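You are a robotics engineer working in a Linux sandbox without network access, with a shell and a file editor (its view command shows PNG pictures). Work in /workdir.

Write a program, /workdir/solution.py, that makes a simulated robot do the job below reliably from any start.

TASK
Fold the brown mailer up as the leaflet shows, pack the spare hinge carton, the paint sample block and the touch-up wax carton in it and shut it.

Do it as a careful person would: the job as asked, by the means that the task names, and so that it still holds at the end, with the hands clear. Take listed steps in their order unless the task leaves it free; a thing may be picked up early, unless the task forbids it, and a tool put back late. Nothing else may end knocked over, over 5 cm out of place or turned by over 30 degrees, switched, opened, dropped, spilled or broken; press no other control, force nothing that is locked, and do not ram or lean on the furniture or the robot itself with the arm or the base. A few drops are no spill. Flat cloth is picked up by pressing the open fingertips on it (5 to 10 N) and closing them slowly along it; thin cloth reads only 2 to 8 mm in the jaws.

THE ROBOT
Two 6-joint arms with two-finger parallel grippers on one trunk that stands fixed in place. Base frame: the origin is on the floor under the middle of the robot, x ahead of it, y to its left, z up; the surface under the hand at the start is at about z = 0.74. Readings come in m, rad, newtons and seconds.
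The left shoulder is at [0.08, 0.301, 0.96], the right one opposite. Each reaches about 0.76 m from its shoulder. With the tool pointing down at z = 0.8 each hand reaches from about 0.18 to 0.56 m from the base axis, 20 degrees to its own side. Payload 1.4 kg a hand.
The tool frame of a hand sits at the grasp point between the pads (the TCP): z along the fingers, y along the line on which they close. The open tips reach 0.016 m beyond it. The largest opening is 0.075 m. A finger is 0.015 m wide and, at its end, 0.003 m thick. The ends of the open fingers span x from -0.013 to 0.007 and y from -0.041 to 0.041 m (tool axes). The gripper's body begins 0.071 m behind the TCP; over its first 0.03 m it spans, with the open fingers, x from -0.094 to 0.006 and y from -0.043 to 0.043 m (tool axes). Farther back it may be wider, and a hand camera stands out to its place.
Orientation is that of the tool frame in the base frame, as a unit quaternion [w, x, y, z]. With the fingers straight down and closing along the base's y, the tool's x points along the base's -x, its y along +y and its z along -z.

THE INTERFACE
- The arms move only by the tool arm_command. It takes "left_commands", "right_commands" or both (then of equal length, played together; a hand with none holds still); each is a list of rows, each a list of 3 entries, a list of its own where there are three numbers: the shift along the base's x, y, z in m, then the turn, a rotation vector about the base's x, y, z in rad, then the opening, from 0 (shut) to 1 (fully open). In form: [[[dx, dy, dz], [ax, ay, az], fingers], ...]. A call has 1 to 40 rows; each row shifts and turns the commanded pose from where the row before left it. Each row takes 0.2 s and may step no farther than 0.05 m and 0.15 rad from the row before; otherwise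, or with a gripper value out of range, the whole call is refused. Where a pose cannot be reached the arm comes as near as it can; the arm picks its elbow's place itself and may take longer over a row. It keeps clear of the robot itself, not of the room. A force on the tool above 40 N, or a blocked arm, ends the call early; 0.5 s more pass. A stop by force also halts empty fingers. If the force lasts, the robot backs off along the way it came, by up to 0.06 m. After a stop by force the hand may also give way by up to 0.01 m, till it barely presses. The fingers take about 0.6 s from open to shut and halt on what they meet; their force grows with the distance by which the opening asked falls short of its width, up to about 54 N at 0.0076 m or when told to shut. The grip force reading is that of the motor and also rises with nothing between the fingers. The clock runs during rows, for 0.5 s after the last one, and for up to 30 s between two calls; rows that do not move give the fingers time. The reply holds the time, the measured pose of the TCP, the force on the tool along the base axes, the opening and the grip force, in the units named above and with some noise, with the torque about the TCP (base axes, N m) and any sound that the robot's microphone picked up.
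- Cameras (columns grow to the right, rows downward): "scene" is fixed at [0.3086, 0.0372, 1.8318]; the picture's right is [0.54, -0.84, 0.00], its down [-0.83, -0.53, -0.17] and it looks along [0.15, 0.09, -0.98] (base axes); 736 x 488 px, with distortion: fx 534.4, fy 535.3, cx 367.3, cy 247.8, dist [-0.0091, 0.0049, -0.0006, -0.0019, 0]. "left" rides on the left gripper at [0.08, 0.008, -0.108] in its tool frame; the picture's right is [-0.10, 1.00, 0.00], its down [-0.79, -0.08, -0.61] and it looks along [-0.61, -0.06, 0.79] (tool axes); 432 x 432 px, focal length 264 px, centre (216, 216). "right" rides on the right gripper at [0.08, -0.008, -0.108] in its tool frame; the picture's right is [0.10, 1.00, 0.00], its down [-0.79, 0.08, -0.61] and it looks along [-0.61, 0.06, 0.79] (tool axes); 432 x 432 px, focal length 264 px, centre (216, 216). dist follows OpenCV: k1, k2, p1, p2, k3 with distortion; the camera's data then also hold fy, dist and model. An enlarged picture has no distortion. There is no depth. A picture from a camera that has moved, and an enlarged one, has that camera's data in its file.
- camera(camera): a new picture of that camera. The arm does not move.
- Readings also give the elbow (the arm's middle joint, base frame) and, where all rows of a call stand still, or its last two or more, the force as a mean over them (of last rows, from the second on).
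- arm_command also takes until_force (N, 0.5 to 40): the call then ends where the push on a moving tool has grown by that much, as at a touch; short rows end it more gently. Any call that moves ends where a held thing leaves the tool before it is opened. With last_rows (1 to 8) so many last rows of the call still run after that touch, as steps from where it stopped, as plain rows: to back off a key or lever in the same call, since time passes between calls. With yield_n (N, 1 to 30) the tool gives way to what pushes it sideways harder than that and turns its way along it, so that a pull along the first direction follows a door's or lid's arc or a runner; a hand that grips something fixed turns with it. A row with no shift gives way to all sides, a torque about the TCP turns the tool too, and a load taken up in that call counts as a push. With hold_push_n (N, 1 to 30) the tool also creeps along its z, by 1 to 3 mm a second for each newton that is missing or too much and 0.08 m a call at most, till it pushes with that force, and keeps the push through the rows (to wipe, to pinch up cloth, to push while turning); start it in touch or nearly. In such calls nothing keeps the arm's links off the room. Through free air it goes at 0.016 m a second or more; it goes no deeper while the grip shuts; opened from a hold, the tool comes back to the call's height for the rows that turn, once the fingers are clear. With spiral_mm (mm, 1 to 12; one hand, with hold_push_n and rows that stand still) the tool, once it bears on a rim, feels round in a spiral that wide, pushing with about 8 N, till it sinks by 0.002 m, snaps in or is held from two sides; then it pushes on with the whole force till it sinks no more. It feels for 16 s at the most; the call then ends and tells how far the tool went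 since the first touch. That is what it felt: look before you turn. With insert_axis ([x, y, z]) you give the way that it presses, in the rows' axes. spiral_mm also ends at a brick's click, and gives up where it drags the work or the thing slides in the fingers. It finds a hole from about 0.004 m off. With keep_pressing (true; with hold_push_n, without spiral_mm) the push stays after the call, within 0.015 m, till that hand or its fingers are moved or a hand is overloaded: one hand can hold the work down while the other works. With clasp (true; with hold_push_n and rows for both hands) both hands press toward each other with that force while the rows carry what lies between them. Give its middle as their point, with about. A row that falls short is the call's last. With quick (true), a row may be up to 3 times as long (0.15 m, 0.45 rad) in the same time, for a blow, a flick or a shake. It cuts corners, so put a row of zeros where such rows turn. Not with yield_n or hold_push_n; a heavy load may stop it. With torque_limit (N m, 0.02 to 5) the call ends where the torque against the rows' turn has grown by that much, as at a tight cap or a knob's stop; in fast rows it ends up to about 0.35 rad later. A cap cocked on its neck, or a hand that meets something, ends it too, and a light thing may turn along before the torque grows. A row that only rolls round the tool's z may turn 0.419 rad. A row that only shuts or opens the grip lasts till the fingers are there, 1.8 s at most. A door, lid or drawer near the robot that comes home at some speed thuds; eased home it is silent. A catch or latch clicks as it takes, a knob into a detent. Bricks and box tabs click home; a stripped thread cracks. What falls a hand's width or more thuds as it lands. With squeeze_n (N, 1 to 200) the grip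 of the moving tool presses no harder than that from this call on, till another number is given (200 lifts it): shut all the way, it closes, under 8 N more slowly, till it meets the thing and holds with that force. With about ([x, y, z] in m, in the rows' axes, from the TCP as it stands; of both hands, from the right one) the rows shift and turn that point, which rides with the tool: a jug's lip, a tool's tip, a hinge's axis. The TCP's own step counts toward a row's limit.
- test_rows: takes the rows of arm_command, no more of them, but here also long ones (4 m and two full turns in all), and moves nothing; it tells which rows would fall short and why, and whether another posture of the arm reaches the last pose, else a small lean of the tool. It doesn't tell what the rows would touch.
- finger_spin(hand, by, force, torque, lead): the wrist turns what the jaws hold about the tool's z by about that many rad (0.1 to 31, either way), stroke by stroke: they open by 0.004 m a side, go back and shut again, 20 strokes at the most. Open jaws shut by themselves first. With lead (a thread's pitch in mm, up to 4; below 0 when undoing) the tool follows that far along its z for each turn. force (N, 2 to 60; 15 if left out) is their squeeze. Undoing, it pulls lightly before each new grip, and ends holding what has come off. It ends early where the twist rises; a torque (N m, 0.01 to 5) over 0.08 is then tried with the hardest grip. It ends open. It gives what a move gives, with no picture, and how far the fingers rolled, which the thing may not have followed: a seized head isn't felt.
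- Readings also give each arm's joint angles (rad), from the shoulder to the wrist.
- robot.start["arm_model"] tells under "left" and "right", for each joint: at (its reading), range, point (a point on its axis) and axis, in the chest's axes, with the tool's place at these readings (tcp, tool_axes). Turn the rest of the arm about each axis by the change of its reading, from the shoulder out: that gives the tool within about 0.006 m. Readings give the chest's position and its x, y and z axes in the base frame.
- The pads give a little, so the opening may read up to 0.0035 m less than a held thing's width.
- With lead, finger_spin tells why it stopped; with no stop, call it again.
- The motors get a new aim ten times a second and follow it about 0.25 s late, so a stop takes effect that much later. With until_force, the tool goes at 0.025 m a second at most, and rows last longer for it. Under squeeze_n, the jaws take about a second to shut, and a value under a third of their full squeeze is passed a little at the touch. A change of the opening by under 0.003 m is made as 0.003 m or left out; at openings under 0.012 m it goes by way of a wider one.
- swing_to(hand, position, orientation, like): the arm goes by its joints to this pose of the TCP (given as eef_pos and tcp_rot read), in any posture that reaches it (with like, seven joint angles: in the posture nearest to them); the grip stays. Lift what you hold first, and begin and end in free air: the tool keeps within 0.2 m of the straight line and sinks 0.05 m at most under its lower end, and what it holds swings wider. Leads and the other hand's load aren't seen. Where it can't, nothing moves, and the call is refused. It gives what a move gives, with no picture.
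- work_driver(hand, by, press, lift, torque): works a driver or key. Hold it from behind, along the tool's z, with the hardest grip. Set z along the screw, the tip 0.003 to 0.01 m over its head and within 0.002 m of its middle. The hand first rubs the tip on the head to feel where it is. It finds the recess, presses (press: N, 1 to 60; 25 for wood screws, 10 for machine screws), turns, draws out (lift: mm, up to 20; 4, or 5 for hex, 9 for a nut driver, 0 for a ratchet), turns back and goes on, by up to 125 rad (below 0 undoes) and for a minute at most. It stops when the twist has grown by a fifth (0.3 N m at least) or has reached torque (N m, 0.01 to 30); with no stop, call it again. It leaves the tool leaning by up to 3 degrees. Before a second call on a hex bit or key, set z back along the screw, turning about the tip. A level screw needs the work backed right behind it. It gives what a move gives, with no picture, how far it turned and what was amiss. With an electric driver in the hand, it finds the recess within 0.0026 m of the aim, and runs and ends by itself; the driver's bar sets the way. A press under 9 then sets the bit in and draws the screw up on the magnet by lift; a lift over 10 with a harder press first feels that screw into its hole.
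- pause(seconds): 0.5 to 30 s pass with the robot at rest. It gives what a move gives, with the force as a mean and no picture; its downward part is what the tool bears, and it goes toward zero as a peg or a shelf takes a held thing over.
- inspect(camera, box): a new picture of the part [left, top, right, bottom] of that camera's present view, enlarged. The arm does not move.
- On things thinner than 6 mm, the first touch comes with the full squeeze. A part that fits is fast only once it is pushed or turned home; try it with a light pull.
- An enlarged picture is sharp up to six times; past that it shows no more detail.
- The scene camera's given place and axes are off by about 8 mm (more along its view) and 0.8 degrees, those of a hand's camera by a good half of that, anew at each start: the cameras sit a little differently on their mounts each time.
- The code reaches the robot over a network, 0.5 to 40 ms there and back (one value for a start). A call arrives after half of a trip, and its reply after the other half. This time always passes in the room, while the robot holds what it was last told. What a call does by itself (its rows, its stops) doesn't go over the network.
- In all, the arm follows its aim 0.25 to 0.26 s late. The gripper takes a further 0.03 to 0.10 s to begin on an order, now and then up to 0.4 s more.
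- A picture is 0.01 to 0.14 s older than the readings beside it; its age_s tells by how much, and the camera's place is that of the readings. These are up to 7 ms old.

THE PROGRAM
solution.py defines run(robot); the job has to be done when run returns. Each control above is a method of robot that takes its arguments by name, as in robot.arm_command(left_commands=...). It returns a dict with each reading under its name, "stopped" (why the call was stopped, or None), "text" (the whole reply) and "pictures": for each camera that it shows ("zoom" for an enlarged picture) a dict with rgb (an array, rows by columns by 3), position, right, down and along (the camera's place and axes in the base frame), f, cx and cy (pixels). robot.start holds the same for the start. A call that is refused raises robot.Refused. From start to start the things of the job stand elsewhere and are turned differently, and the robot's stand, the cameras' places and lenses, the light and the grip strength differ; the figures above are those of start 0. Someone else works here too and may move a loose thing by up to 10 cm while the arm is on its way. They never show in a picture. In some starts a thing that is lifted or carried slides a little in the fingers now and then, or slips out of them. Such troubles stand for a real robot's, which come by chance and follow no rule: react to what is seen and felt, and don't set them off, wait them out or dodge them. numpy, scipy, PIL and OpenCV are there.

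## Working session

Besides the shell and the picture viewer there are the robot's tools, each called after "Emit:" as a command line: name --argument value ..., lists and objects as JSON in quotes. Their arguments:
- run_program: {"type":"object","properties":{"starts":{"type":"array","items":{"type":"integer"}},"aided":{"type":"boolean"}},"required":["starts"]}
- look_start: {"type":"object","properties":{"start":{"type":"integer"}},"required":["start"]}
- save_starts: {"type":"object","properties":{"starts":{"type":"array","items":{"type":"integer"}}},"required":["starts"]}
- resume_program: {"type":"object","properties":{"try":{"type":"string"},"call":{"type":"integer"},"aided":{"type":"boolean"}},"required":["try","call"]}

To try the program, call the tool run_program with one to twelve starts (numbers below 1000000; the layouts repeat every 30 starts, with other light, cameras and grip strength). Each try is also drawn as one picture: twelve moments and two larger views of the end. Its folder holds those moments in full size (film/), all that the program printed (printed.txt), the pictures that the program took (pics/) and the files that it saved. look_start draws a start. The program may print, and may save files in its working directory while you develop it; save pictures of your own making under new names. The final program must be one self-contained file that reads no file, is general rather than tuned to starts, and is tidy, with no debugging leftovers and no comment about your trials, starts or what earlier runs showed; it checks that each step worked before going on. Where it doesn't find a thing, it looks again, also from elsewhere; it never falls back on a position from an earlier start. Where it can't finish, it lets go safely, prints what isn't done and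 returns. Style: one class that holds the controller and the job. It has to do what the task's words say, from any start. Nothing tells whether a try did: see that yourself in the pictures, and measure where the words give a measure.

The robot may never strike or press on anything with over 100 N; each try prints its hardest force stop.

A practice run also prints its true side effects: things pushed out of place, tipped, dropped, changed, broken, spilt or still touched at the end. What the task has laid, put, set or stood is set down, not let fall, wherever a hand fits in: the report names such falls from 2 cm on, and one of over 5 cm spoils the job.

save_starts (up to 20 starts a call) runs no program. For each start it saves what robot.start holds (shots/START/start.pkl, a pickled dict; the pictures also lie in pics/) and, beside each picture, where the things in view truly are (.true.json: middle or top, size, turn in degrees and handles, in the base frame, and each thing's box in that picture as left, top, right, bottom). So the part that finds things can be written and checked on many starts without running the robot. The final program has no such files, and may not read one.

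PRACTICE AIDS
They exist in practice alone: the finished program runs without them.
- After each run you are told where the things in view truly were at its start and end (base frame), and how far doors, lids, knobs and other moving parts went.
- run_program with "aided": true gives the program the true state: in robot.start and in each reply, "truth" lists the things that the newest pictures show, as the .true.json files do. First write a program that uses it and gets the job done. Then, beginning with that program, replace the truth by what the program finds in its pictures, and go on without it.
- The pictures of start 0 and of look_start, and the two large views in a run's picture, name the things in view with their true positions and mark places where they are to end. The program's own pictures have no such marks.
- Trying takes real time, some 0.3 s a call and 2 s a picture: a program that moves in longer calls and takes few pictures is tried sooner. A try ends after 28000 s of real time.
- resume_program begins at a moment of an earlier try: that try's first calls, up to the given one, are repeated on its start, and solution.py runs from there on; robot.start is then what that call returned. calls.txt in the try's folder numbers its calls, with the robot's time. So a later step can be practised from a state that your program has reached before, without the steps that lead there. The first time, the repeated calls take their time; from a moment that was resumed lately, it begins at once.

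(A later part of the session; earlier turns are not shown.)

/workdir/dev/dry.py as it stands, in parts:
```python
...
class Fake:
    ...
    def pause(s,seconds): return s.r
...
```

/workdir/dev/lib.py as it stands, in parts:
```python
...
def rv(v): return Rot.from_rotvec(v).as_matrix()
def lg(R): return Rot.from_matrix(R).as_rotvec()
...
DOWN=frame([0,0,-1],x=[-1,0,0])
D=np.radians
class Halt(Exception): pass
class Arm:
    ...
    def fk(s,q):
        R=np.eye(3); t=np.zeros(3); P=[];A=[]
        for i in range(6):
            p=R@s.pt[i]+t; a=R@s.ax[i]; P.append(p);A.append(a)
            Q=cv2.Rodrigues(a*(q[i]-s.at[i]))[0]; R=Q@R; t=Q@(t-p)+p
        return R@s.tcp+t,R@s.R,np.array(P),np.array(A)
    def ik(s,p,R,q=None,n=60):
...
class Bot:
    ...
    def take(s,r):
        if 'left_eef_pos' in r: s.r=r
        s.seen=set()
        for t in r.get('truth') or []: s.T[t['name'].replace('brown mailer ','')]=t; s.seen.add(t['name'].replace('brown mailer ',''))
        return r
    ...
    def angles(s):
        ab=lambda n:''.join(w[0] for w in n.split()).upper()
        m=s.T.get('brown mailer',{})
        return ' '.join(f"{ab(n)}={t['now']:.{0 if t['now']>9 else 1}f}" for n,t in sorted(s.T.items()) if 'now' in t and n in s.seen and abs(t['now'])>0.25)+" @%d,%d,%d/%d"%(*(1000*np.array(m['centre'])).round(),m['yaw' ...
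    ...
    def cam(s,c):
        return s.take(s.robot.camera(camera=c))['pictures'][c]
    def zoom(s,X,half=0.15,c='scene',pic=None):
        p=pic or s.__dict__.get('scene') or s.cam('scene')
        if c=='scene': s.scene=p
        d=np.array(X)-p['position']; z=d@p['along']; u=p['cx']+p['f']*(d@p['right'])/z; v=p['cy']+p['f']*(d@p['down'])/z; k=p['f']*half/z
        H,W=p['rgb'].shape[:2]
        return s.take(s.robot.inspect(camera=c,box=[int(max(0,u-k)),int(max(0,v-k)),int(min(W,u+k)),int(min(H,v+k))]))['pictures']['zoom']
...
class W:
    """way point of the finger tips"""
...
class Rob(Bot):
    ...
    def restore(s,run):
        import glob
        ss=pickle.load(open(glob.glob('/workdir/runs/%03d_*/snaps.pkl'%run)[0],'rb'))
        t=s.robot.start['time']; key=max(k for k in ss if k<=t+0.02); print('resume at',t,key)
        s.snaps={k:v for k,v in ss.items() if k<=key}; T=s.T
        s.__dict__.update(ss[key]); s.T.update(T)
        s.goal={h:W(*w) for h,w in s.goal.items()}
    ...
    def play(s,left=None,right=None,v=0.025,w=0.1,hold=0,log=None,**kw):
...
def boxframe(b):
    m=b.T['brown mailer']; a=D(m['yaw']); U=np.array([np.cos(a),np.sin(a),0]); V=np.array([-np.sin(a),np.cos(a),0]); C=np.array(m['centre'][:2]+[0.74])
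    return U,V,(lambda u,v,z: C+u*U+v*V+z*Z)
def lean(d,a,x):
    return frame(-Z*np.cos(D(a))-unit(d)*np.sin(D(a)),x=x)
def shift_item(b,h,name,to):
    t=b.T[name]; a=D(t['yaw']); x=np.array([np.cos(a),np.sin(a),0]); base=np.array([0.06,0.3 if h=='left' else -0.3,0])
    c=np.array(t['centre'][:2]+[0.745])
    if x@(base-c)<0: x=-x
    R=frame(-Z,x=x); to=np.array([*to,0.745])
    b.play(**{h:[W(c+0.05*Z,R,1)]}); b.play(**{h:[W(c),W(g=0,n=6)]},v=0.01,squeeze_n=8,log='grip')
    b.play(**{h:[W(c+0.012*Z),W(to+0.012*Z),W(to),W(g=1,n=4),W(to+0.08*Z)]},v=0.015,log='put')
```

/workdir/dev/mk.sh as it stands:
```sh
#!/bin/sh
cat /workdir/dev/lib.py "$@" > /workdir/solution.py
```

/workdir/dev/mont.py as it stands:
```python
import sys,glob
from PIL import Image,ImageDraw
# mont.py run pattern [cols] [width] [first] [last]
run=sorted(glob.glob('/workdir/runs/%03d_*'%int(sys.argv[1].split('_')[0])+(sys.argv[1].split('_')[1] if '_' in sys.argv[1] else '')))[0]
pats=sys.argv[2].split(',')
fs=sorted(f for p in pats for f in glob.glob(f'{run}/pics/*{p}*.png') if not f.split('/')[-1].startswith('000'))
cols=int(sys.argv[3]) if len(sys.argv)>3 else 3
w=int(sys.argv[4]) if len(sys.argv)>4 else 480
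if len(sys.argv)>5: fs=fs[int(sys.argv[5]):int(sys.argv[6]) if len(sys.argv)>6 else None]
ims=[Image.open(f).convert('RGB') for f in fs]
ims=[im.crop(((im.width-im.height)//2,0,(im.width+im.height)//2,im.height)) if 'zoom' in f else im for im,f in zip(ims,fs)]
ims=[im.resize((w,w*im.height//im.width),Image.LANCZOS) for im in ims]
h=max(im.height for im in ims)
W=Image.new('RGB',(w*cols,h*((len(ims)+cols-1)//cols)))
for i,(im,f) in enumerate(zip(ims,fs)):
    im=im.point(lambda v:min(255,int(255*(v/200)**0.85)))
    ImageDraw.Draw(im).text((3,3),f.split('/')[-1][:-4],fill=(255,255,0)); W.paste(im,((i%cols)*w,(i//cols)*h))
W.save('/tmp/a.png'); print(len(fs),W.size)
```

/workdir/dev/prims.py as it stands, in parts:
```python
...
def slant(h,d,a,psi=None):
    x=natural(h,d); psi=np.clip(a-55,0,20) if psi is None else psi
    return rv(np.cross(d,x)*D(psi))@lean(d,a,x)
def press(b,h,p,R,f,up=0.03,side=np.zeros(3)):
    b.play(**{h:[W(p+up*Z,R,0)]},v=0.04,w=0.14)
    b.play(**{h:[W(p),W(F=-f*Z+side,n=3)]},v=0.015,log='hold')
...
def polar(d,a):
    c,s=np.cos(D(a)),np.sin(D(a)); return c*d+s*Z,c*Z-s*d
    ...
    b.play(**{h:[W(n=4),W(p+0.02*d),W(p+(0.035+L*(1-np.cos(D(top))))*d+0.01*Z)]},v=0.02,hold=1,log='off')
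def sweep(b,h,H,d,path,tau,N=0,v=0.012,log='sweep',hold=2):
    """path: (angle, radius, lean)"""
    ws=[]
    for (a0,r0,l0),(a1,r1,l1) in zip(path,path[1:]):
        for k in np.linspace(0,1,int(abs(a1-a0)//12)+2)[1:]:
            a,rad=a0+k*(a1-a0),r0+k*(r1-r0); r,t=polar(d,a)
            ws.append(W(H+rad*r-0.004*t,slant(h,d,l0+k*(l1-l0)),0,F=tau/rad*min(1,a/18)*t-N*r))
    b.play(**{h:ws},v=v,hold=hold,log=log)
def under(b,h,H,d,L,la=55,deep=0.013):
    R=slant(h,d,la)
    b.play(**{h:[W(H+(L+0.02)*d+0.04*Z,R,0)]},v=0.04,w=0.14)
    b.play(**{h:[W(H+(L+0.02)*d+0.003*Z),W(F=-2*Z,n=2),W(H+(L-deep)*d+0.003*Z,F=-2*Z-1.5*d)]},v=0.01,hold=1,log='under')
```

Emit:
resume_program --try "041_start16" --call 27 --aided true

```text
start 16: the program ran to its end; ended at 108 s after 17 calls; force stops 0; side effects: none; picture: runs/042_start16/film.png
truly, at the start (base frame, m): brown mailer middle [0.429, -0.071, 0.741], turned 0.0 degrees; spare hinge carton middle [0.408, 0.501, 0.75], turned -63.0 degrees; brown mailer inside top [0.429, -0.067, 0.743], turned 0.0 degrees; paint sample block middle [0.252, 0.528, 0.748], turned -93.0 degrees; touch-up wax carton middle [0.399, -0.301, 0.749], turned 15.0 degrees; brown mailer left wall top middle [0.257, -0.071, 0.741], turned to 0.0 degrees (shut 90.0, open 0.0); brown mailer left outer wall middle [0.293, -0.071, 0.741], turned to 0.0 degrees (shut 90.0, open 0.0); brown mailer left inner wall middle [0.222, -0.071, 0.741], turned to 0.0 degrees (shut 90.0, open 0.0); brown mailer left back ear middle [0.301, 0.021, 0.741], turned to 0.0 degrees (shut 90.0, open 0.0); brown mailer left front ear middle [0.302, -0.164, 0.741], turned to -0.0 degrees (shut 90.0, open 0.0); brown mailer back wall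 middle [0.429, 0.023, 0.741], turned to -0.0 degrees (shut 90.0, open 0.0); brown mailer left lid wing middle [0.312, 0.116, 0.741], turned to 0.0 degrees (shut 90.0, open 0.0); brown mailer front wall middle [0.429, -0.165, 0.741], turned to 0.0 degrees (shut 90.0, open 0.0); brown mailer lid middle [0.429, 0.115, 0.741], turned to -0.0 degrees (shut 90.0, open 0.0); brown mailer right outer wall middle [0.565, -0.071, 0.741], turned to 0.0 degrees (shut 90.0, open 0.0); brown mailer right back ear middle [0.556, 0.022, 0.741], turned to 0.0 degrees (shut 90.0, open 0.0)
truly, at the end (base frame, m): brown mailer middle [0.432, -0.151, 0.741], turned 5.0 degrees; spare hinge carton middle [0.408, 0.501, 0.75], turned -63.0 degrees; brown mailer inside top [0.432, -0.147, 0.743], turned 5.0 degrees; paint sample block middle [0.252, 0.528, 0.748], turned -93.0 degrees; touch-up wax carton middle [0.398, -0.298, 0.749], turned 15.0 degrees; brown mailer lid middle [0.421, -0.027, 0.848], turned to 13.6 degrees (shut 90.0, open 0.0); brown mailer front wall middle [0.439, -0.216, 0.774], turned to 83.2 degrees (shut 90.0, open 0.0); brown mailer tuck flap middle [0.417, 0.008, 0.93], turned to 1.0 degrees (shut 90.0, open 0.0); brown mailer left lid wing middle [0.305, -0.038, 0.849], turned to -0.0 degrees (shut 90.0, open 0.0); brown mailer left front ear middle [0.312, -0.228, 0.772], turned to -1.0 degrees (shut 90.0, open 0.0); brown mailer back wall middle [0.425, -0.07, 0.768], turned to 52.9 degrees (shut 90.0, open 0.0); brown mailer right lid wing middle [0.536, -0.015, 0.849], turned to -0.0 degrees (shut 90.0, open 0.0); brown mailer left back ear middle [0.298, -0.083, 0.766], turned to 0.0 degrees (shut 90.0, open 0.0); brown mailer right front ear middle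 [0.566, -0.204, 0.772], turned to -1.0 degrees (shut 90.0, open 0.0); brown mailer right back ear middle [0.552, -0.059, 0.766], turned to 0.0 degrees (shut 90.0, open 0.0); brown mailer left outer wall middle [0.297, -0.164, 0.742], turned to 0.0 degrees (shut 90.0, open 0.0)
truly, parts that move: brown mailer left wall top turns from 90 (shut) to 0 (open) degrees: 0 at the start, 0 to 0 on the way, 0 at the end; brown mailer left outer wall turns from 90 (shut) to 0 (open) degrees: 0 at the start, 0 to 0.5 on the way, 0 at the end; brown mailer left inner wall turns from 90 (shut) to 0 (open) degrees: 0 at the start, 0 to 0 on the way, -0 at the end; brown mailer left back ear turns from 90 (shut) to 0 (open) degrees: 0 at the start, 0 to 0 on the way, 0 at the end; brown mailer left front ear turns from 90 (shut) to 0 (open) degrees: -0 at the start, -8.5 to -0 on the way, -1 at the end; brown mailer back wall turns from 90 (shut) to 0 (open) degrees: -0 at the start, -0 to 109.7 on the way, 52.9 at the end; brown mailer left lid wing turns from 90 (shut) to 0 (open) degrees: 0 at the start, 0 to 0 on the way, -0 at the end; brown mailer front wall turns from 90 (shut) to 0 (open) degrees: 0 at the start, 0 to 140.3 on the way, 83.2 at the end
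resume at 67.0 67.0
round[73.2] l: e[-6  1 -2] F[-3 -2  1] BW=8.1 FW=140 LFE=-7.2 L=12 RFE=-7.2 TF=1.1 @428,-71,741/0
sweep[77.5] l: e[-2  0 -2] F[ 2  2 -3] BW=20 FW=140 LFE=-7.7 L=21 RFE=-7.7 TF=1.1 @429,-71,741/0
sweep[80.2] l: e[-1  2  0] F[-2  3  2] BW=25 FW=140 LFE=-8.0 L=25 RFE=-8.0 TF=1.0 @429,-71,741/0
sweep[83.8] l: e[-1 -7 11] F[-2  4  2] BW=82 FW=140 LFE=-8.3 L=17 RFE=-8.3 TF=1.0 @429,-71,741/0
sweep[85.7] l: e[  5 -15  12] F[0 2 1] BW=110 FW=140 LFE=-8.5 L=17 TF=1.0 @428,-71,741/0
away[90.2] r: e[6 1 2] F[-3  3  1] BW=60 FW=84 LFE=-1.0 L=13 TF=1.0 @431,-130,741/8
sweep[92.3] l: e[ -6  -1 -13] F[-3  3  1] BW=60 FW=83 LFE=-1.0 L=14 TF=1.0 @432,-150,741/6
down[93.9] l: e[-12  13 -33] F[-2  2  1] BW=58 FW=83 LFE=-1.0 L=14 TF=1.0 @432,-151,741/6
away[107.9] l: e[-1  2 -5] F[ 3 -1 -2] BW=53 FW=83 LFE=-1.0 L=14 RFE=-1.0 TF=1.0 @432,-151,741/5
BW=53 FW=83 LFE=-1.0 L=14 RFE=-1.0 TF=1.0 @432,-151,741/5
```

```bash
cd /workdir; python3 - <<'E'
s=open('/workdir/dev/prims.py').read()
a=s.index("def sweep"); e=s.index("def under")
s=s[:a]+'''def arc(h,H,d,path,tau,N=0):
    """path: (angle, radius, lean)"""
    ws=[]
    for (a0,r0,l0),(a1,r1,l1) in zip(path,path[1:]):
        for k in np.linspace(0,1,int(abs(a1-a0)//12)+3)[1:]:
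            a,rad=a0+k*(a1-a0),r0+k*(r1-r0); r,t=polar(d,a); T=tau/rad*min(1,a/18)
            ws.append(W(H+rad*r-0.004*t,slant(h,d,l0+k*(l1-l0)),0,F=T*t-(N+(0.8*T if r1<r0-0.01 else 0))*r))
    return ws
def sweep(b,h,H,d,path,tau,N=0,v=0.012,log='sweep',hold=2):
    b.play(**{h:arc(h,H,d,path,tau,N)},v=v,hold=hold,log=log)
def unfold(h,H,d,r,l0,l1):
    ws=[]
    for k in np.linspace(0,1,7):
        a=138-k*62; e,t=polar(d,a)
        ws.append(W(H+r*e-0.004*t,slant(h,d,l0+k*(l1-l0)),0,F=0.3/r*max(0,(a-85)/55)*t,n=3))
    return ws+[W(H+r*Z+0.06*d,n=4)]
'''+s[e:]
open('/workdir/dev/prims.py','w').write(s)
E
cat > dev/g5.py <<'E'
def main(robot):
    b=Rob(robot); b.restore(42); U,V,P=boxframe(b); L,F='left','right'; u0=-0.035
    HB=P(u0,0.0615,0.0015); HF=P(u0,-0.0615,0.0015)
    sweep(b,L,HB,V,[(38,0.12,78),(65,0.11,72),(75,0.048,68)],0.3)
    sweep(b,L,HB,V,[(75,0.048,68),(115,0.05,55)],0.33)
    sweep(b,L,HB,V,[(115,0.05,55),(143,0.052,45)],0.4,v=0.008)
    b.play(left=W(F=-10*Z-4*V,n=3),hold=2,log='down')
    b.take(robot.pause(seconds=10)); print(b.angles())
    b.cam('left')
    b.play(left=unfold(L,HB,V,0.05,45,60),right=unfold(F,HF,-V,0.05,65,60),hold=2,log='away')
    b.cam('scene'); print(b.angles())
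    b.zoom(P(0,0.0,0),0.3); b.cam('left')
E
sh dev/mk.sh dev/prims.py dev/g5.py; python3 dev/dry.py 16 80.2; grep -n "" runs/042_start16/calls.txt | sed -n 30,34p
```

```text
8 lines; | last: ['down[89.0] l', ' @429,-71,74', 'away[94.9] l', ' @429,-71,74']
30:30 74.8 s arm_command
31:31 77.5 s arm_command
32:32 80.2 s arm_command
33:33 83.8 s arm_command
34:34 85.7 s arm_command
```

Emit:
resume_program --try "042_start16" --call 32 --aided true

```text
start 16: the program ran to its end; ended at 106 s after 11 calls; force stops 0; side effects: none; picture: runs/043_start16/film.png
truly, at the start (base frame, m): brown mailer middle [0.429, -0.071, 0.741], turned 0.0 degrees; spare hinge carton middle [0.408, 0.501, 0.75], turned -63.0 degrees; brown mailer inside top [0.429, -0.067, 0.743], turned 0.0 degrees; paint sample block middle [0.252, 0.528, 0.748], turned -93.0 degrees; touch-up wax carton middle [0.399, -0.301, 0.749], turned 15.0 degrees; brown mailer left wall top middle [0.257, -0.071, 0.741], turned to 0.0 degrees (shut 90.0, open 0.0); brown mailer left outer wall middle [0.293, -0.071, 0.741], turned to 0.0 degrees (shut 90.0, open 0.0); brown mailer left inner wall middle [0.222, -0.071, 0.741], turned to 0.0 degrees (shut 90.0, open 0.0); brown mailer left back ear middle [0.301, 0.021, 0.741], turned to 0.0 degrees (shut 90.0, open 0.0); brown mailer left front ear middle [0.302, -0.164, 0.741], turned to -0.0 degrees (shut 90.0, open 0.0); brown mailer back wall middle [0.429, 0.023, 0.741], turned to -0.0 degrees (shut 90.0, open 0.0); brown mailer left lid wing middle [0.312, 0.116, 0.741], turned to 0.0 degrees (shut 90.0, open 0.0); brown mailer front wall middle [0.429, -0.165, 0.741], turned to 0.0 degrees (shut 90.0, open 0.0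); brown mailer lid middle [0.429, 0.115, 0.741], turned to -0.0 degrees (shut 90.0, open 0.0); brown mailer right outer wall middle [0.565, -0.071, 0.741], turned to 0.0 degrees (shut 90.0, open 0.0); brown mailer right back ear middle [0.556, 0.022, 0.741], turned to 0.0 degrees (shut 90.0, open 0.0)
truly, at the end (base frame, m): brown mailer middle [0.429, -0.067, 0.741], turned 1.0 degrees; spare hinge carton middle [0.408, 0.501, 0.75], turned -63.0 degrees; paint sample block middle [0.252, 0.528, 0.748], turned -93.0 degrees; touch-up wax carton middle [0.398, -0.298, 0.749], turned 15.0 degrees; brown mailer back wall middle [0.428, -0.001, 0.774], turned to 81.8 degrees (shut 90.0, open 0.0); brown mailer front wall middle [0.43, -0.132, 0.774], turned to 83.6 degrees (shut 90.0, open 0.0); brown mailer lid middle [0.428, -0.002, 0.866], turned to 13.8 degrees (shut 90.0, open 0.0); brown mailer left back ear middle [0.301, -0.003, 0.772], turned to -1.2 degrees (shut 90.0, open 0.0); brown mailer left lid wing middle [0.312, -0.004, 0.866], turned to -0.0 degrees (shut 90.0, open 0.0); brown mailer left front ear middle [0.303, -0.135, 0.772], turned to -1.2 degrees (shut 90.0, open 0.0); brown mailer tuck flap middle [0.428, -0.011, 0.954], turned to 0.9 degrees (shut 90.0, open 0.0); brown mailer right front ear middle [0.558, -0.131, 0.772], turned to -1.2 degrees (shut 90.0, open 0.0); brown mailer left outer wall middle [0.293, -0.069, 0.742], turned to 0.0 degrees (shut 90.0, open 0.0); brown mailer right lid wing middle [0.545, -0.001, 0.866], turned to -0.0 degrees (shut 90.0, open 0.0); brown mailer right back ear middle [0.556, 0.001, 0.772], turned to -1.2 degrees (shut 90.0, open 0.0); brown mailer left wall top middle [0.257, -0.07, 0.742], turned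 to -0.0 degrees (shut 90.0, open 0.0)
truly, parts that move: brown mailer left wall top turns from 90 (shut) to 0 (open) degrees: 0 at the start, 0 to 0 on the way, -0 at the end; brown mailer left outer wall turns from 90 (shut) to 0 (open) degrees: 0 at the start, 0 to 0.5 on the way, 0 at the end; brown mailer left inner wall turns from 90 (shut) to 0 (open) degrees: 0 at the start, 0 to 0 on the way, -0 at the end; brown mailer left back ear turns from 90 (shut) to 0 (open) degrees: 0 at the start, -5.3 to 0 on the way, -1.2 at the end; brown mailer left front ear turns from 90 (shut) to 0 (open) degrees: -0 at the start, -9.3 to -0 on the way, -1.2 at the end; brown mailer back wall turns from 90 (shut) to 0 (open) degrees: -0 at the start, -0 to 138.1 on the way, 81.8 at the end; brown mailer left lid wing turns from 90 (shut) to 0 (open) degrees: 0 at the start, 0 to 0 on the way, -0 at the end; brown mailer front wall turns from 90 (shut) to 0 (open) degrees: 0 at the start, 0 to 140.7 on the way, 83.6 at the end
resume at 80.2 80.2
sweep[84.0] l: e[ -8  -3 -14] F[-2  5  1] BW=64 FW=140 LFE=-8.9 L=14 RFE=-8.9 TF=0.9 @428,-71,741/0
sweep[85.9] l: e[  5 -11   7] F[-2  3  3] BW=110 FW=140 LFE=-9.3 L=14 TF=0.9 @428,-71,741/0
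sweep[87.6] l: e[ 2 -7  0] F[-3  3  5] BW=135 FW=140 LBE=-0.6 LFE=-9.3 L=14 RBE=-0.5 TF=0.9 @428,-71,741/0
down[89.1] l: e[ 1 -3 -7] F[-1  3  8] BW=137 FW=141 LBE=-2.7 LFE=-9.3 L=14 RBE=-2.7 TF=0.9 @428,-71,741/0
BW=138 FW=141 LBE=-5.3 LFE=-9.3 L=14 RBE=-5.3 TF=0.9 @428,-71,741/0
away[105.7] l: e[-1  1 -3] F[ 3 -1 -2] r: e[1 1 3] F[-3  2  2] BW=82 FW=84 LBE=-1.2 LFE=-1.2 L=14 RBE=-1.2 RFE=-1.2 TF=0.9 @429,-67,741/1
BW=82 FW=84 LBE=-1.2 LFE=-1.2 L=14 RBE=-1.2 RFE=-1.2 TF=0.9 @429,-67,741/1
```

```bash
cd /workdir; python3 dev/mont.py 43 right,zoom,left 3 480
```

```text
3 (1440, 480)
```

View /tmp/a.png

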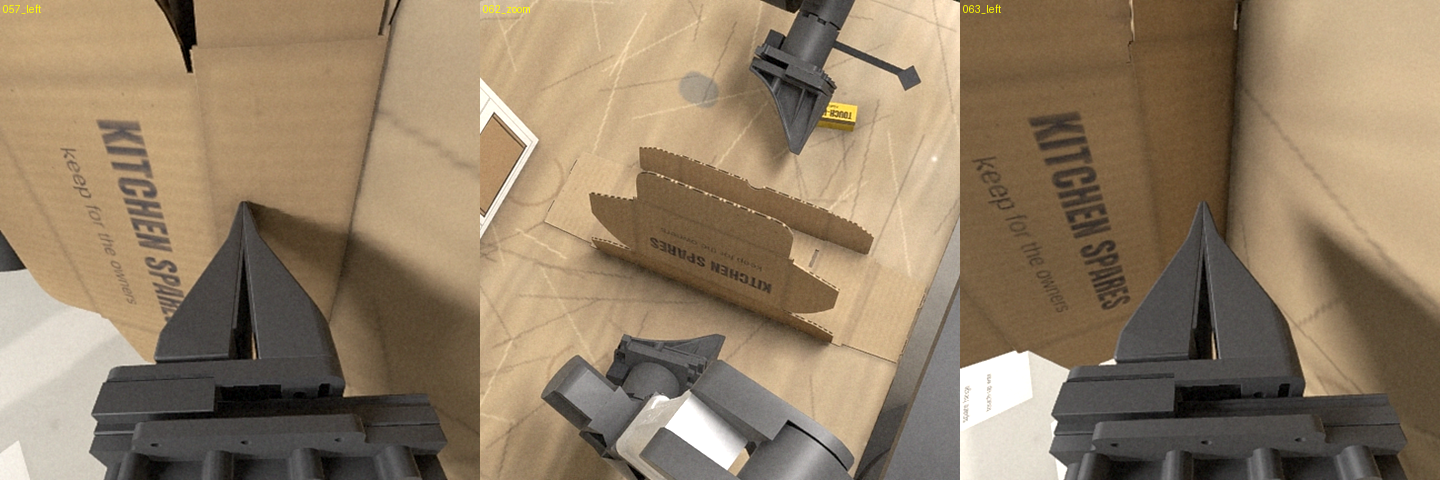

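```bash
cd /workdir
cat >> dev/prims.py <<'E'
def away(b,h,y=0.33):
    s=1 if h=='left' else -1
    p=b.goal[h].p
    b.play(**{h:[W(n=2),W([p[0],p[1],max(p[2],0.86)]),W([0.36,s*y,0.90],DOWN)]},v=0.04,w=0.14)
def carry(b,h,to,yaw,u0=-0.045,la=12):
    U,V,P=boxframe(b); c=P(0,0,0); a=(yaw-b.T['brown mailer']['yaw']+180)%360-180
    R=lean(-U,la,-U); p=P(u0,-0.066,0.042)
    b.play(**{h:[W(b.goal[h].p*[1,1,0]+1.02*Z),W(p+0.2*Z,R,0.5),W(p+0.05*Z)]},v=0.04,w=0.14)
    b.play(**{h:[W(p),W(g=0,n=6)]},v=0.015,squeeze_n=15,log='pinch')
    to=np.array([*to,0.74])
    b.play(**{h:[W(c+k*(to-c)+rv(Z*D(a*k))@(p-c),rv(Z*D(a*k))@R) for k in np.linspace(0,1,7)[1:]]},v=0.015,w=0.08,hold=2,log='carried')
    p=b.goal[h].p
    b.play(**{h:[W(g=0.5,n=4),W(p+0.08*Z)]},v=0.02,log='free')
def hold_in(b,h,u=-0.05,v=-0.005,f=15):
    U,V,P=boxframe(b); s=1 if h=='left' else -1
    R=rv(-s*V*D(15))@lean(-V,22,-V)
    press(b,h,P(s*u,v,0.003),R,f,up=0.10)
def ear(b,h,sv,z=0.022,rad=0.04,la=45):
    """sv: -1 front, +1 back"""
    U,V,P=boxframe(b); s=-1 if h=='left' else 1; d=s*U; n=-sv*V
    H=P(s*0.100,sv*0.064,z)
    def Q(a,off,T,psi):
        c,k=np.cos(D(a)),np.sin(D(a)); r=c*d+k*n; t=c*n-k*d
        return W(H+rad*r-off*t,slant(h,d,la,psi),0,F=T*t-0.4*T*Z)
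    psi=(lambda a:35-a*15/140) if sv<0 else (lambda a:a*25/140)
    w=Q(0,0.028,0,psi(0))
    b.play(**{h:[W(w.p+0.06*d+0.07*Z,w.R,0),W(w.p+0.05*d),w]},v=0.03,w=0.14)
    b.play(**{h:[Q(a,0.006,0.1/rad*min(1,a/20),psi(a)) for a in range(0,91,15)]},v=0.008,hold=1,log='ear90')
    b.play(**{h:[Q(a,0.005,0.1/rad,psi(a)) for a in range(105,136,15)]+[Q(145,0.005,4,psi(145))]},v=0.008,hold=2,log='ear140')
    b.take(b.robot.pause(seconds=10))
    w=Q(80,0.012,0,psi(80))
    b.play(**{h:[Q(120,0.005,1,psi(120)),Q(100,0.005,0.5,psi(100)),w,W(w.p+0.05*d+0.02*Z)]},v=0.012,hold=1,log='earoff')
E
cat > dev/g6.py <<'E'
def main(robot):
    b=Rob(robot); b.restore(43); U,V,P=boxframe(b); L,R='left','right'
    away(b,R); away(b,L,0.2)
    shift_item(b,R,'touch-up wax carton',(0.32,-0.45)); away(b,R)
    carry(b,L,(0.42,0),-90)
    b.cam('scene'); print(b.angles())
    hold_in(b,L)
    ear(b,R,-1); b.cam('right'); ear(b,R,1); b.cam('right')
    b.zoom(P(0,0.0,0),0.3); print(b.angles())
E
sh dev/mk.sh dev/prims.py dev/g6.py; python3 dev/dry.py 16 105.7; tail -6 runs/043_start16/calls.txt
```

```text
6 lines; IKtight None left -0.01 3 IK None left 0.115 [0.7709 0.8541 0.4349 1.5359 1.6675 0.7664] [ 0.376  -0.0247  0.9947] [ 0.1392  0.     -0.9903] halted | last: ['put[121.2] r', 'IKtight None', 'IK None left', 'halted']
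38 99.7 s camera
39 105.7 s arm_command
40 105.7 s camera
41 105.7 s camera
42 105.7 s inspect
43 105.8 s camera
```

```bash
cd /workdir; python3 - <<'E'
s=open('/workdir/dev/prims.py').read()
a=s.index("def carry"); e=s.index("def hold_in")
s=s[:a]+'''def swing(b,h,p,R,g=None):
    A=b.A[h]; q0=b.q[h]
    sols=[A.ik(np.array(p)-TIP*R[:,2],R,np.r_[q0[:5],r]) for r in(q0[5],1.5,-1.5)]
    q,e=min(sols,key=lambda x:round(x[1],3))
    if e>0.003: print('IKswing',h,e,q,p); raise Halt()
    n=int(np.abs(q-q0).max()/0.3)+1; ws=[]
    for k in np.arange(1,n+1)/n:
        a,Rk=A.fk(q0+k*(q-q0))[:2]; ws.append(W(a+TIP*Rk[:,2],Rk,g))
    b.play(**{h:ws},v=0.04,w=0.14)
def carry(b,h,to,yaw,sx,u0=0.045,la=10):
    U,V,P=boxframe(b); c=P(0,0,0); a=(yaw-b.T['brown mailer']['yaw']+180)%360-180
    s=-1 if h=='left' else 1
    R=lean(-V,6,sx*U); p=P(s*u0,-0.066,0.042)
    swing(b,h,p+0.07*Z,R,0.5)
    b.play(**{h:[W(p),W(g=0,n=6)]},v=0.015,squeeze_n=15,log='pinch')
    to=np.array([*to,0.74])
    b.play(**{h:[W(c+k*(to-c)+rv(Z*D(a*k))@(p-c),rv(Z*D(a*k))@R) for k in np.linspace(0,1,7)[1:]]},v=0.015,w=0.08,hold=2,log='carried')
    p=b.goal[h].p
    b.play(**{h:[W(g=0.5,n=4),W(p+0.07*Z)]},v=0.02,log='free')
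'''+s[e:]
open('/workdir/dev/prims.py','w').write(s)
E
cat > dev/g6.py <<'E'
def fake(b,c,yaw):
    if type(b.robot).__name__=='Fake': b.T['brown mailer'].update(centre=[*c,0.741],yaw=yaw)
def main(robot):
    b=Rob(robot); b.restore(43); U,V,P=boxframe(b); L,R='left','right'
    away(b,R); away(b,L,0.36)
    shift_item(b,R,'touch-up wax carton',(0.32,-0.45)); away(b,R)
    carry(b,R,(0.42,-0.02),-55,-1); fake(b,(0.42,-0.02),-55)
    b.cam('scene'); print(b.angles())
    p=b.goal[R].p; b.play(right=W(p+[-0.02,-0.07,0.02]))
    carry(b,R,(0.42,0),-90,1); fake(b,(0.42,0),-90)
    away(b,R,0.28)
    b.cam('scene'); print(b.angles())
    hold_in(b,L)
    ear(b,R,-1); b.cam('right'); ear(b,R,1); b.cam('right')
    U,V,P=boxframe(b)
    b.zoom(P(0,0.0,0),0.3); print(b.angles())
E
sh dev/mk.sh dev/prims.py dev/g6.py; python3 dev/dry.py 16 105.7
```

```text
19 lines; | last: ['ear90[175.5]', 'ear140[177.8', 'earoff[180.7', ' @420,0,741/']
```

Emit:
resume_program --try "043_start16" --call 39 --aided true

```text
start 16: the program ran to its end; ended at 170 s after 21 calls; force stops 0; side effects: spares is still touched; picture: runs/044_start16/film.png
truly, at the start (base frame, m): brown mailer middle [0.429, -0.071, 0.741], turned 0.0 degrees; spare hinge carton middle [0.408, 0.501, 0.75], turned -63.0 degrees; brown mailer inside top [0.429, -0.067, 0.743], turned 0.0 degrees; paint sample block middle [0.252, 0.528, 0.748], turned -93.0 degrees; touch-up wax carton middle [0.399, -0.301, 0.749], turned 15.0 degrees; brown mailer left wall top middle [0.257, -0.071, 0.741], turned to 0.0 degrees (shut 90.0, open 0.0); brown mailer left outer wall middle [0.293, -0.071, 0.741], turned to 0.0 degrees (shut 90.0, open 0.0); brown mailer left inner wall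 middle [0.222, -0.071, 0.741], turned to 0.0 degrees (shut 90.0, open 0.0); brown mailer left back ear middle [0.301, 0.021, 0.741], turned to 0.0 degrees (shut 90.0, open 0.0); brown mailer left front ear middle [0.302, -0.164, 0.741], turned to -0.0 degrees (shut 90.0, open 0.0); brown mailer back wall middle [0.429, 0.023, 0.741], turned to -0.0 degrees (shut 90.0, open 0.0); brown mailer left lid wing middle [0.312, 0.116, 0.741], turned to 0.0 degrees (shut 90.0, open 0.0); brown mailer front wall middle [0.429, -0.165, 0.741], turned to 0.0 degrees (shut 90.0, open 0.0); brown mailer lid middle [0.429, 0.115, 0.741], turned to -0.0 degrees (shut 90.0, open 0.0); brown mailer right outer wall middle [0.565, -0.071, 0.741], turned to 0.0 degrees (shut 90.0, open 0.0); brown mailer right back ear middle [0.556, 0.022, 0.741], turned to 0.0 degrees (shut 90.0, open 0.0)
truly, at the end (base frame, m): brown mailer middle [0.421, -0.003, 0.741], turned -94.0 degrees; spare hinge carton middle [0.408, 0.501, 0.75], turned -63.0 degrees; brown mailer inside top [0.425, -0.003, 0.743], turned -94.0 degrees; paint sample block middle [0.252, 0.528, 0.748], turned -93.0 degrees; touch-up wax carton middle [0.322, -0.439, 0.749], turned 9.0 degrees; brown mailer front wall middle [0.356, 0.001, 0.774], turned to 83.6 degrees (shut 90.0, open 0.0); brown mailer left outer wall middle [0.429, 0.133, 0.742], turned to 0.5 degrees (shut 90.0, open 0.0); brown mailer left front ear middle [0.363, 0.128, 0.772], turned to -1.0 degrees (shut 90.0, open 0.0); brown mailer right front ear middle [0.347, -0.126, 0.772], turned to -1.2 degrees (shut 90.0, open 0.0); brown mailer back wall middle [0.491, -0.007, 0.773], turned to 73.4 degrees (shut 90.0, open 0.0); brown mailer left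 back ear middle [0.499, 0.12, 0.771], turned to -1.1 degrees (shut 90.0, open 0.0); brown mailer right inner wall middle [0.408, -0.21, 0.742], turned to -0.1 degrees (shut 90.0, open 0.0); brown mailer left wall top middle [0.431, 0.169, 0.742], turned to 0.0 degrees (shut 90.0, open 0.0); brown mailer right wall top middle [0.41, -0.175, 0.742], turned to -0.1 degrees (shut 90.0, open 0.0); brown mailer right outer wall middle [0.412, -0.139, 0.742], turned to 0.1 degrees (shut 90.0, open 0.0); brown mailer left inner wall middle [0.433, 0.204, 0.742], turned to 0.0 degrees (shut 90.0, open 0.0)
truly, parts that move: brown mailer left wall top turns from 90 (shut) to 0 (open) degrees: 0 at the start, 0 to 0 on the way, 0 at the end; brown mailer left outer wall turns from 90 (shut) to 0 (open) degrees: 0 at the start, 0 to 1.2 on the way, 0.5 at the end; brown mailer left inner wall turns from 90 (shut) to 0 (open) degrees: 0 at the start, 0 to 0 on the way, 0 at the end; brown mailer left back ear turns from 90 (shut) to 0 (open) degrees: 0 at the start, -5.3 to 0 on the way, -1.1 at the end; brown mailer left front ear turns from 90 (shut) to 0 (open) degrees: -0 at the start, -9.3 to -0 on the way, -1 at the end; brown mailer back wall turns from 90 (shut) to 0 (open) degrees: -0 at the start, -0 to 138.1 on the way, 73.4 at the end; brown mailer left lid wing turns from 90 (shut) to 0 (open) degrees: 0 at the start, 0 to 0 on the way, -0 at the end; brown mailer front wall turns from 90 (shut) to 0 (open) degrees: 0 at the start, 0 to 140.7 on the way, 83.6 at the end
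resume at 105.7 105.7
grip[119.6] r: e[-1  0 -2] F[1 0 3] w29.2 BW=82 FW=84 LBE=-1.2 LFE=-1.2 L=14 RFE=-1.2 @429,-67,741/1
put[125.1] r: e[ 1 -3  1] F[ 0  0 -1] BW=82 FW=84 LBE=-1.2 LFE=-1.2 L=14 RFE=-1.2 TF=0.9 @429,-67,741/1
pinch[134.1] r: e[-3  5 -3] F[-1 -1  2] w2.7 BW=80 FW=83 LFE=-1.0 L=14 RBE=-1.1 RFE=-1.2 @435,-65,741/-4
carried[138.6] r: e[2 2 0] F[4 1 0] w2.7 BW=74 FW=87 LFE=-1.0 L=13 RBE=-1.1 RFE=-1.2 @427,-33,742/-59
free[140.9] r: e[ 1  1 -3] F[ 0  0 -2] BW=74 FW=84 LFE=-1.0 L=13 RBE=-1.1 RFE=-1.2 TF=0.9 @428,-33,742/-59
BW=74 FW=84 LFE=-1.0 L=13 RBE=-1.1 RFE=-1.2 TF=0.9 @428,-33,742/-59
pinch[153.4] r: e[ 2  2 -1] F[ 0 -1  3] w2.6 BW=73 FW=88 LFE=-1.0 L=13 RBE=-1.1 RFE=-1.2 @423,-39,741/-63
carried[156.8] r: e[0 5 2] F[-3 -3  1] w2.6 BW=73 FW=88 LFE=-1.0 LOW=1.2 L=13 RBE=-1.1 RFE=-1.2 @421,-3,744/-93 t1
free[159.1] r: e[ 2  2 -2] F[ 0  0 -2] BW=73 FW=84 LFE=-1.0 L=13 RBE=-1.1 RFE=-1.2 TF=0.9 @421,-3,741/-94
LFE=-1.0 LOW=0.5 RBE=-1.1 RFE=-1.2 @421,-3,741/-94
hold[167.6] l: e[-9  4 -3] F[-2  2 22] BW=73 FW=84 LBE=-1.1 LFE=-1.0 LOW=0.5 L=13 RFE=-1.2 @421,-3,741/-94
NOTE {'right hand out of reach, approached as far as the arm can': "row 11 (row 11: the arm would meet the robot's body; short by 0.017 m and 0.0 rad)"}
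STOP None
halted
```

View /workdir/runs/044_start16/film.png

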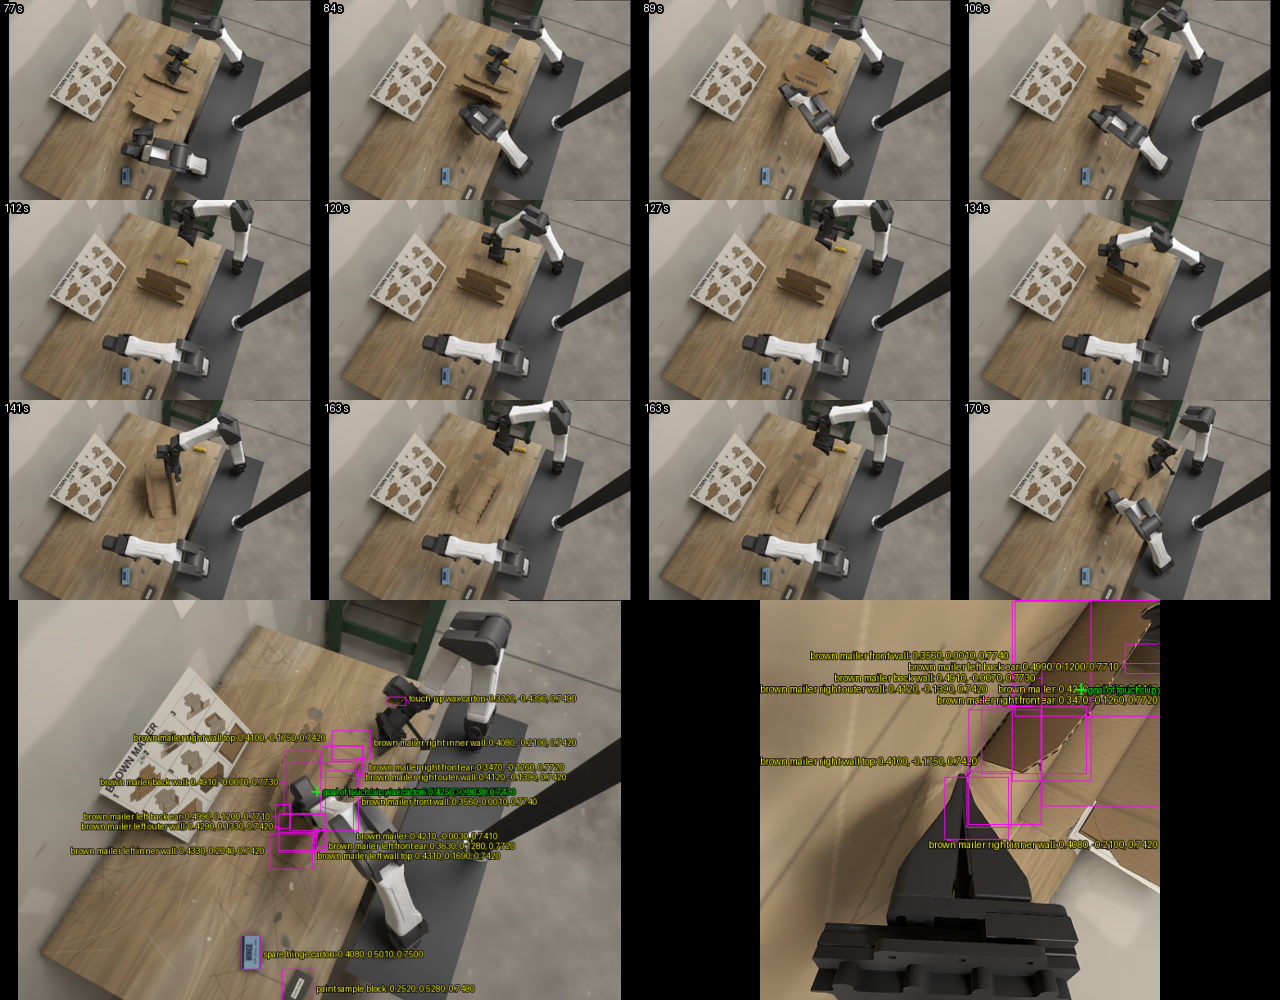

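```bash
cd /workdir; cat > dev/g7.py <<'E'
def main(robot):
    b=Rob(robot); b.restore(44); U,V,P=boxframe(b); L,R='left','right'
    import re
    out=[]; p0,R0=b.cmd[R]; first=True
    for y,z in ((-0.14,0.76),(-0.3,0.76),(-0.14,0.85),(-0.05,0.80),(-0.2,0.95)):
        for la,az,roll in((0,0,0),(20,180,0),(40,180,0),(45,-90,0),(45,-110,-20),(45,-125,-35),(0,0,90),(0,0,-80),(30,-90,90),(65,-90,0)):
            d=np.array([np.cos(D(az)),np.sin(D(az)),0]); Rt=rv(np.cross(Z,d)*D(la))@rv(Z*D(roll))@DOWN
            a=np.array([0.38,y,z])-TIP*Rt[:,2]
            rows=[[(a-p0).tolist(),lg(Rt@R0.T).tolist(),0]]+[[[-0.01,0,0],[0,0,0],0]]*28
            try: r=robot.test_rows(right_commands=rows)
            except robot.Refused as e: print(e); continue
            if first: print(r['text'][:700]); first=False
            out.append((y,z,Rt,r['text']))
    pickle.dump(out,open('body.pkl','wb'))
    if type(robot).__name__=='Fake': return
    Rr=slant(R,U,25)
    b.play(right=[W(P(0.075,-0.03,0.12),Rr,0),W(P(0.075,-0.04,0.052))],v=0.03)
    for dv in (0.066,0.072,0.078,0.084,0.092):
        b.play(right=W(P(0.075,-dv+0.007,0.052)),v=0.005,hold=3); a=b.T['front wall']['now']
        b.play(right=W(P(0.075,-0.04,0.052)),v=0.01,hold=2); print(a,'->',b.T['front wall']['now'])
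E
sh dev/mk.sh dev/prims.py dev/g7.py; tail -4 runs/044_start16/calls.txt
```

```text
57 162.7 s camera
58 165.0 s arm_command
59 167.6 s arm_command
60 170.3 s arm_command
```

Emit:
resume_program --try "044_start16" --call 59 --aided true

```text
start 16: the program ran to its end; ended at 192 s after 61 calls; force stops 0; side effects: spares is still touched; picture: runs/045_start16/film.png
truly, at the start (base frame, m): brown mailer middle [0.429, -0.071, 0.741], turned 0.0 degrees; spare hinge carton middle [0.408, 0.501, 0.75], turned -63.0 degrees; brown mailer inside top [0.429, -0.067, 0.743], turned 0.0 degrees; paint sample block middle [0.252, 0.528, 0.748], turned -93.0 degrees; touch-up wax carton middle [0.399, -0.301, 0.749], turned 15.0 degrees; brown mailer left wall top middle [0.257, -0.071, 0.741], turned to 0.0 degrees (shut 90.0, open 0.0); brown mailer left outer wall middle [0.293, -0.071, 0.741], turned to 0.0 degrees (shut 90.0, open 0.0); brown mailer left inner wall middle [0.222, -0.071, 0.741], turned to 0.0 degrees (shut 90.0, open 0.0); brown mailer left back ear middle [0.301, 0.021, 0.741], turned to 0.0 degrees (shut 90.0, open 0.0); brown mailer left front ear middle [0.302, -0.164, 0.741], turned to -0.0 degrees (shut 90.0, open 0.0); brown mailer back wall middle [0.429, 0.023, 0.741], turned to -0.0 degrees (shut 90.0, open 0.0); brown mailer left lid wing middle [0.312, 0.116, 0.741], turned to 0.0 degrees (shut 90.0, open 0.0); brown mailer front wall middle [0.429, -0.165, 0.741], turned to 0.0 degrees (shut 90.0, open 0.0); brown mailer lid middle [0.429, 0.115, 0.741], turned to -0.0 degrees (shut 90.0, open 0.0); brown mailer right outer wall middle [0.565, -0.071, 0.741], turned to 0.0 degrees (shut 90.0,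 open 0.0); brown mailer right back ear middle [0.556, 0.022, 0.741], turned to 0.0 degrees (shut 90.0, open 0.0)
truly, at the end (base frame, m): brown mailer middle [0.421, -0.003, 0.741], turned -94.0 degrees; spare hinge carton middle [0.408, 0.501, 0.75], turned -63.0 degrees; brown mailer inside top [0.425, -0.003, 0.743], turned -94.0 degrees; paint sample block middle [0.252, 0.528, 0.748], turned -93.0 degrees; touch-up wax carton middle [0.322, -0.439, 0.749], turned 9.0 degrees; brown mailer right front ear middle [0.339, -0.126, 0.77], turned to -1.2 degrees (shut 90.0, open 0.0); brown mailer front wall middle [0.347, 0.001, 0.771], turned to 67.0 degrees (shut 90.0, open 0.0); brown mailer left outer wall middle [0.429, 0.133, 0.742], turned to 0.5 degrees (shut 90.0, open 0.0); brown mailer left front ear middle [0.355, 0.129, 0.77], turned to -1.0 degrees (shut 90.0, open 0.0); brown mailer right outer wall middle [0.412, -0.139, 0.742], turned to 0.1 degrees (shut 90.0, open 0.0); brown mailer back wall middle [0.491, -0.008, 0.773], turned to 73.4 degrees (shut 90.0, open 0.0); brown mailer left back ear middle [0.499, 0.12, 0.771], turned to -1.1 degrees (shut 90.0, open 0.0); brown mailer right wall top middle [0.41, -0.175, 0.742], turned to -0.1 degrees (shut 90.0, open 0.0); brown mailer left wall top middle [0.431, 0.168, 0.742], turned to 0.0 degrees (shut 90.0, open 0.0); brown mailer right back ear middle [0.484, -0.135, 0.771], turned to -1.0 degrees (shut 90.0, open 0.0); brown mailer right lid wing middle [0.497, -0.124, 0.864], turned to -0.0 degrees (shut 90.0, open 0.0)
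truly, parts that move: brown mailer left wall top turns from 90 (shut) to 0 (open) degrees: 0 at the start, 0 to 0 on the way, 0 at the end; brown mailer left outer wall turns from 90 (shut) to 0 (open) degrees: 0 at the start, 0 to 1.2 on the way, 0.5 at the end; brown mailer left inner wall turns from 90 (shut) to 0 (open) degrees: 0 at the start, 0 to 0 on the way, -0 at the end; brown mailer left back ear turns from 90 (shut) to 0 (open) degrees: 0 at the start, -1.2 to 0 on the way, -1.1 at the end; brown mailer left front ear turns from 90 (shut) to 0 (open) degrees: -0 at the start, -1.2 to -0 on the way, -1 at the end; brown mailer back wall turns from 90 (shut) to 0 (open) degrees: -0 at the start, -0 to 81.8 on the way, 73.4 at the end; brown mailer left lid wing turns from 90 (shut) to 0 (open) degrees: 0 at the start, 0 to 0 on the way, -0 at the end; brown mailer front wall turns from 90 (shut) to 0 (open) degrees: 0 at the start, 0 to 88.2 on the way, 67 at the end
resume at 167.6 167.6
right hand would fall short: row 23, 24, 25, 26, 27, 28, 29 (row 23: the arm would meet the robot's body; short by 0.012 m and 0.0 rad; no clear posture reaches the last pose from here)
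82.1 -> 82.1
77.0 -> 77.0
72.6 -> 72.6
67.7 -> 67.7
60.9 -> 67.0
```

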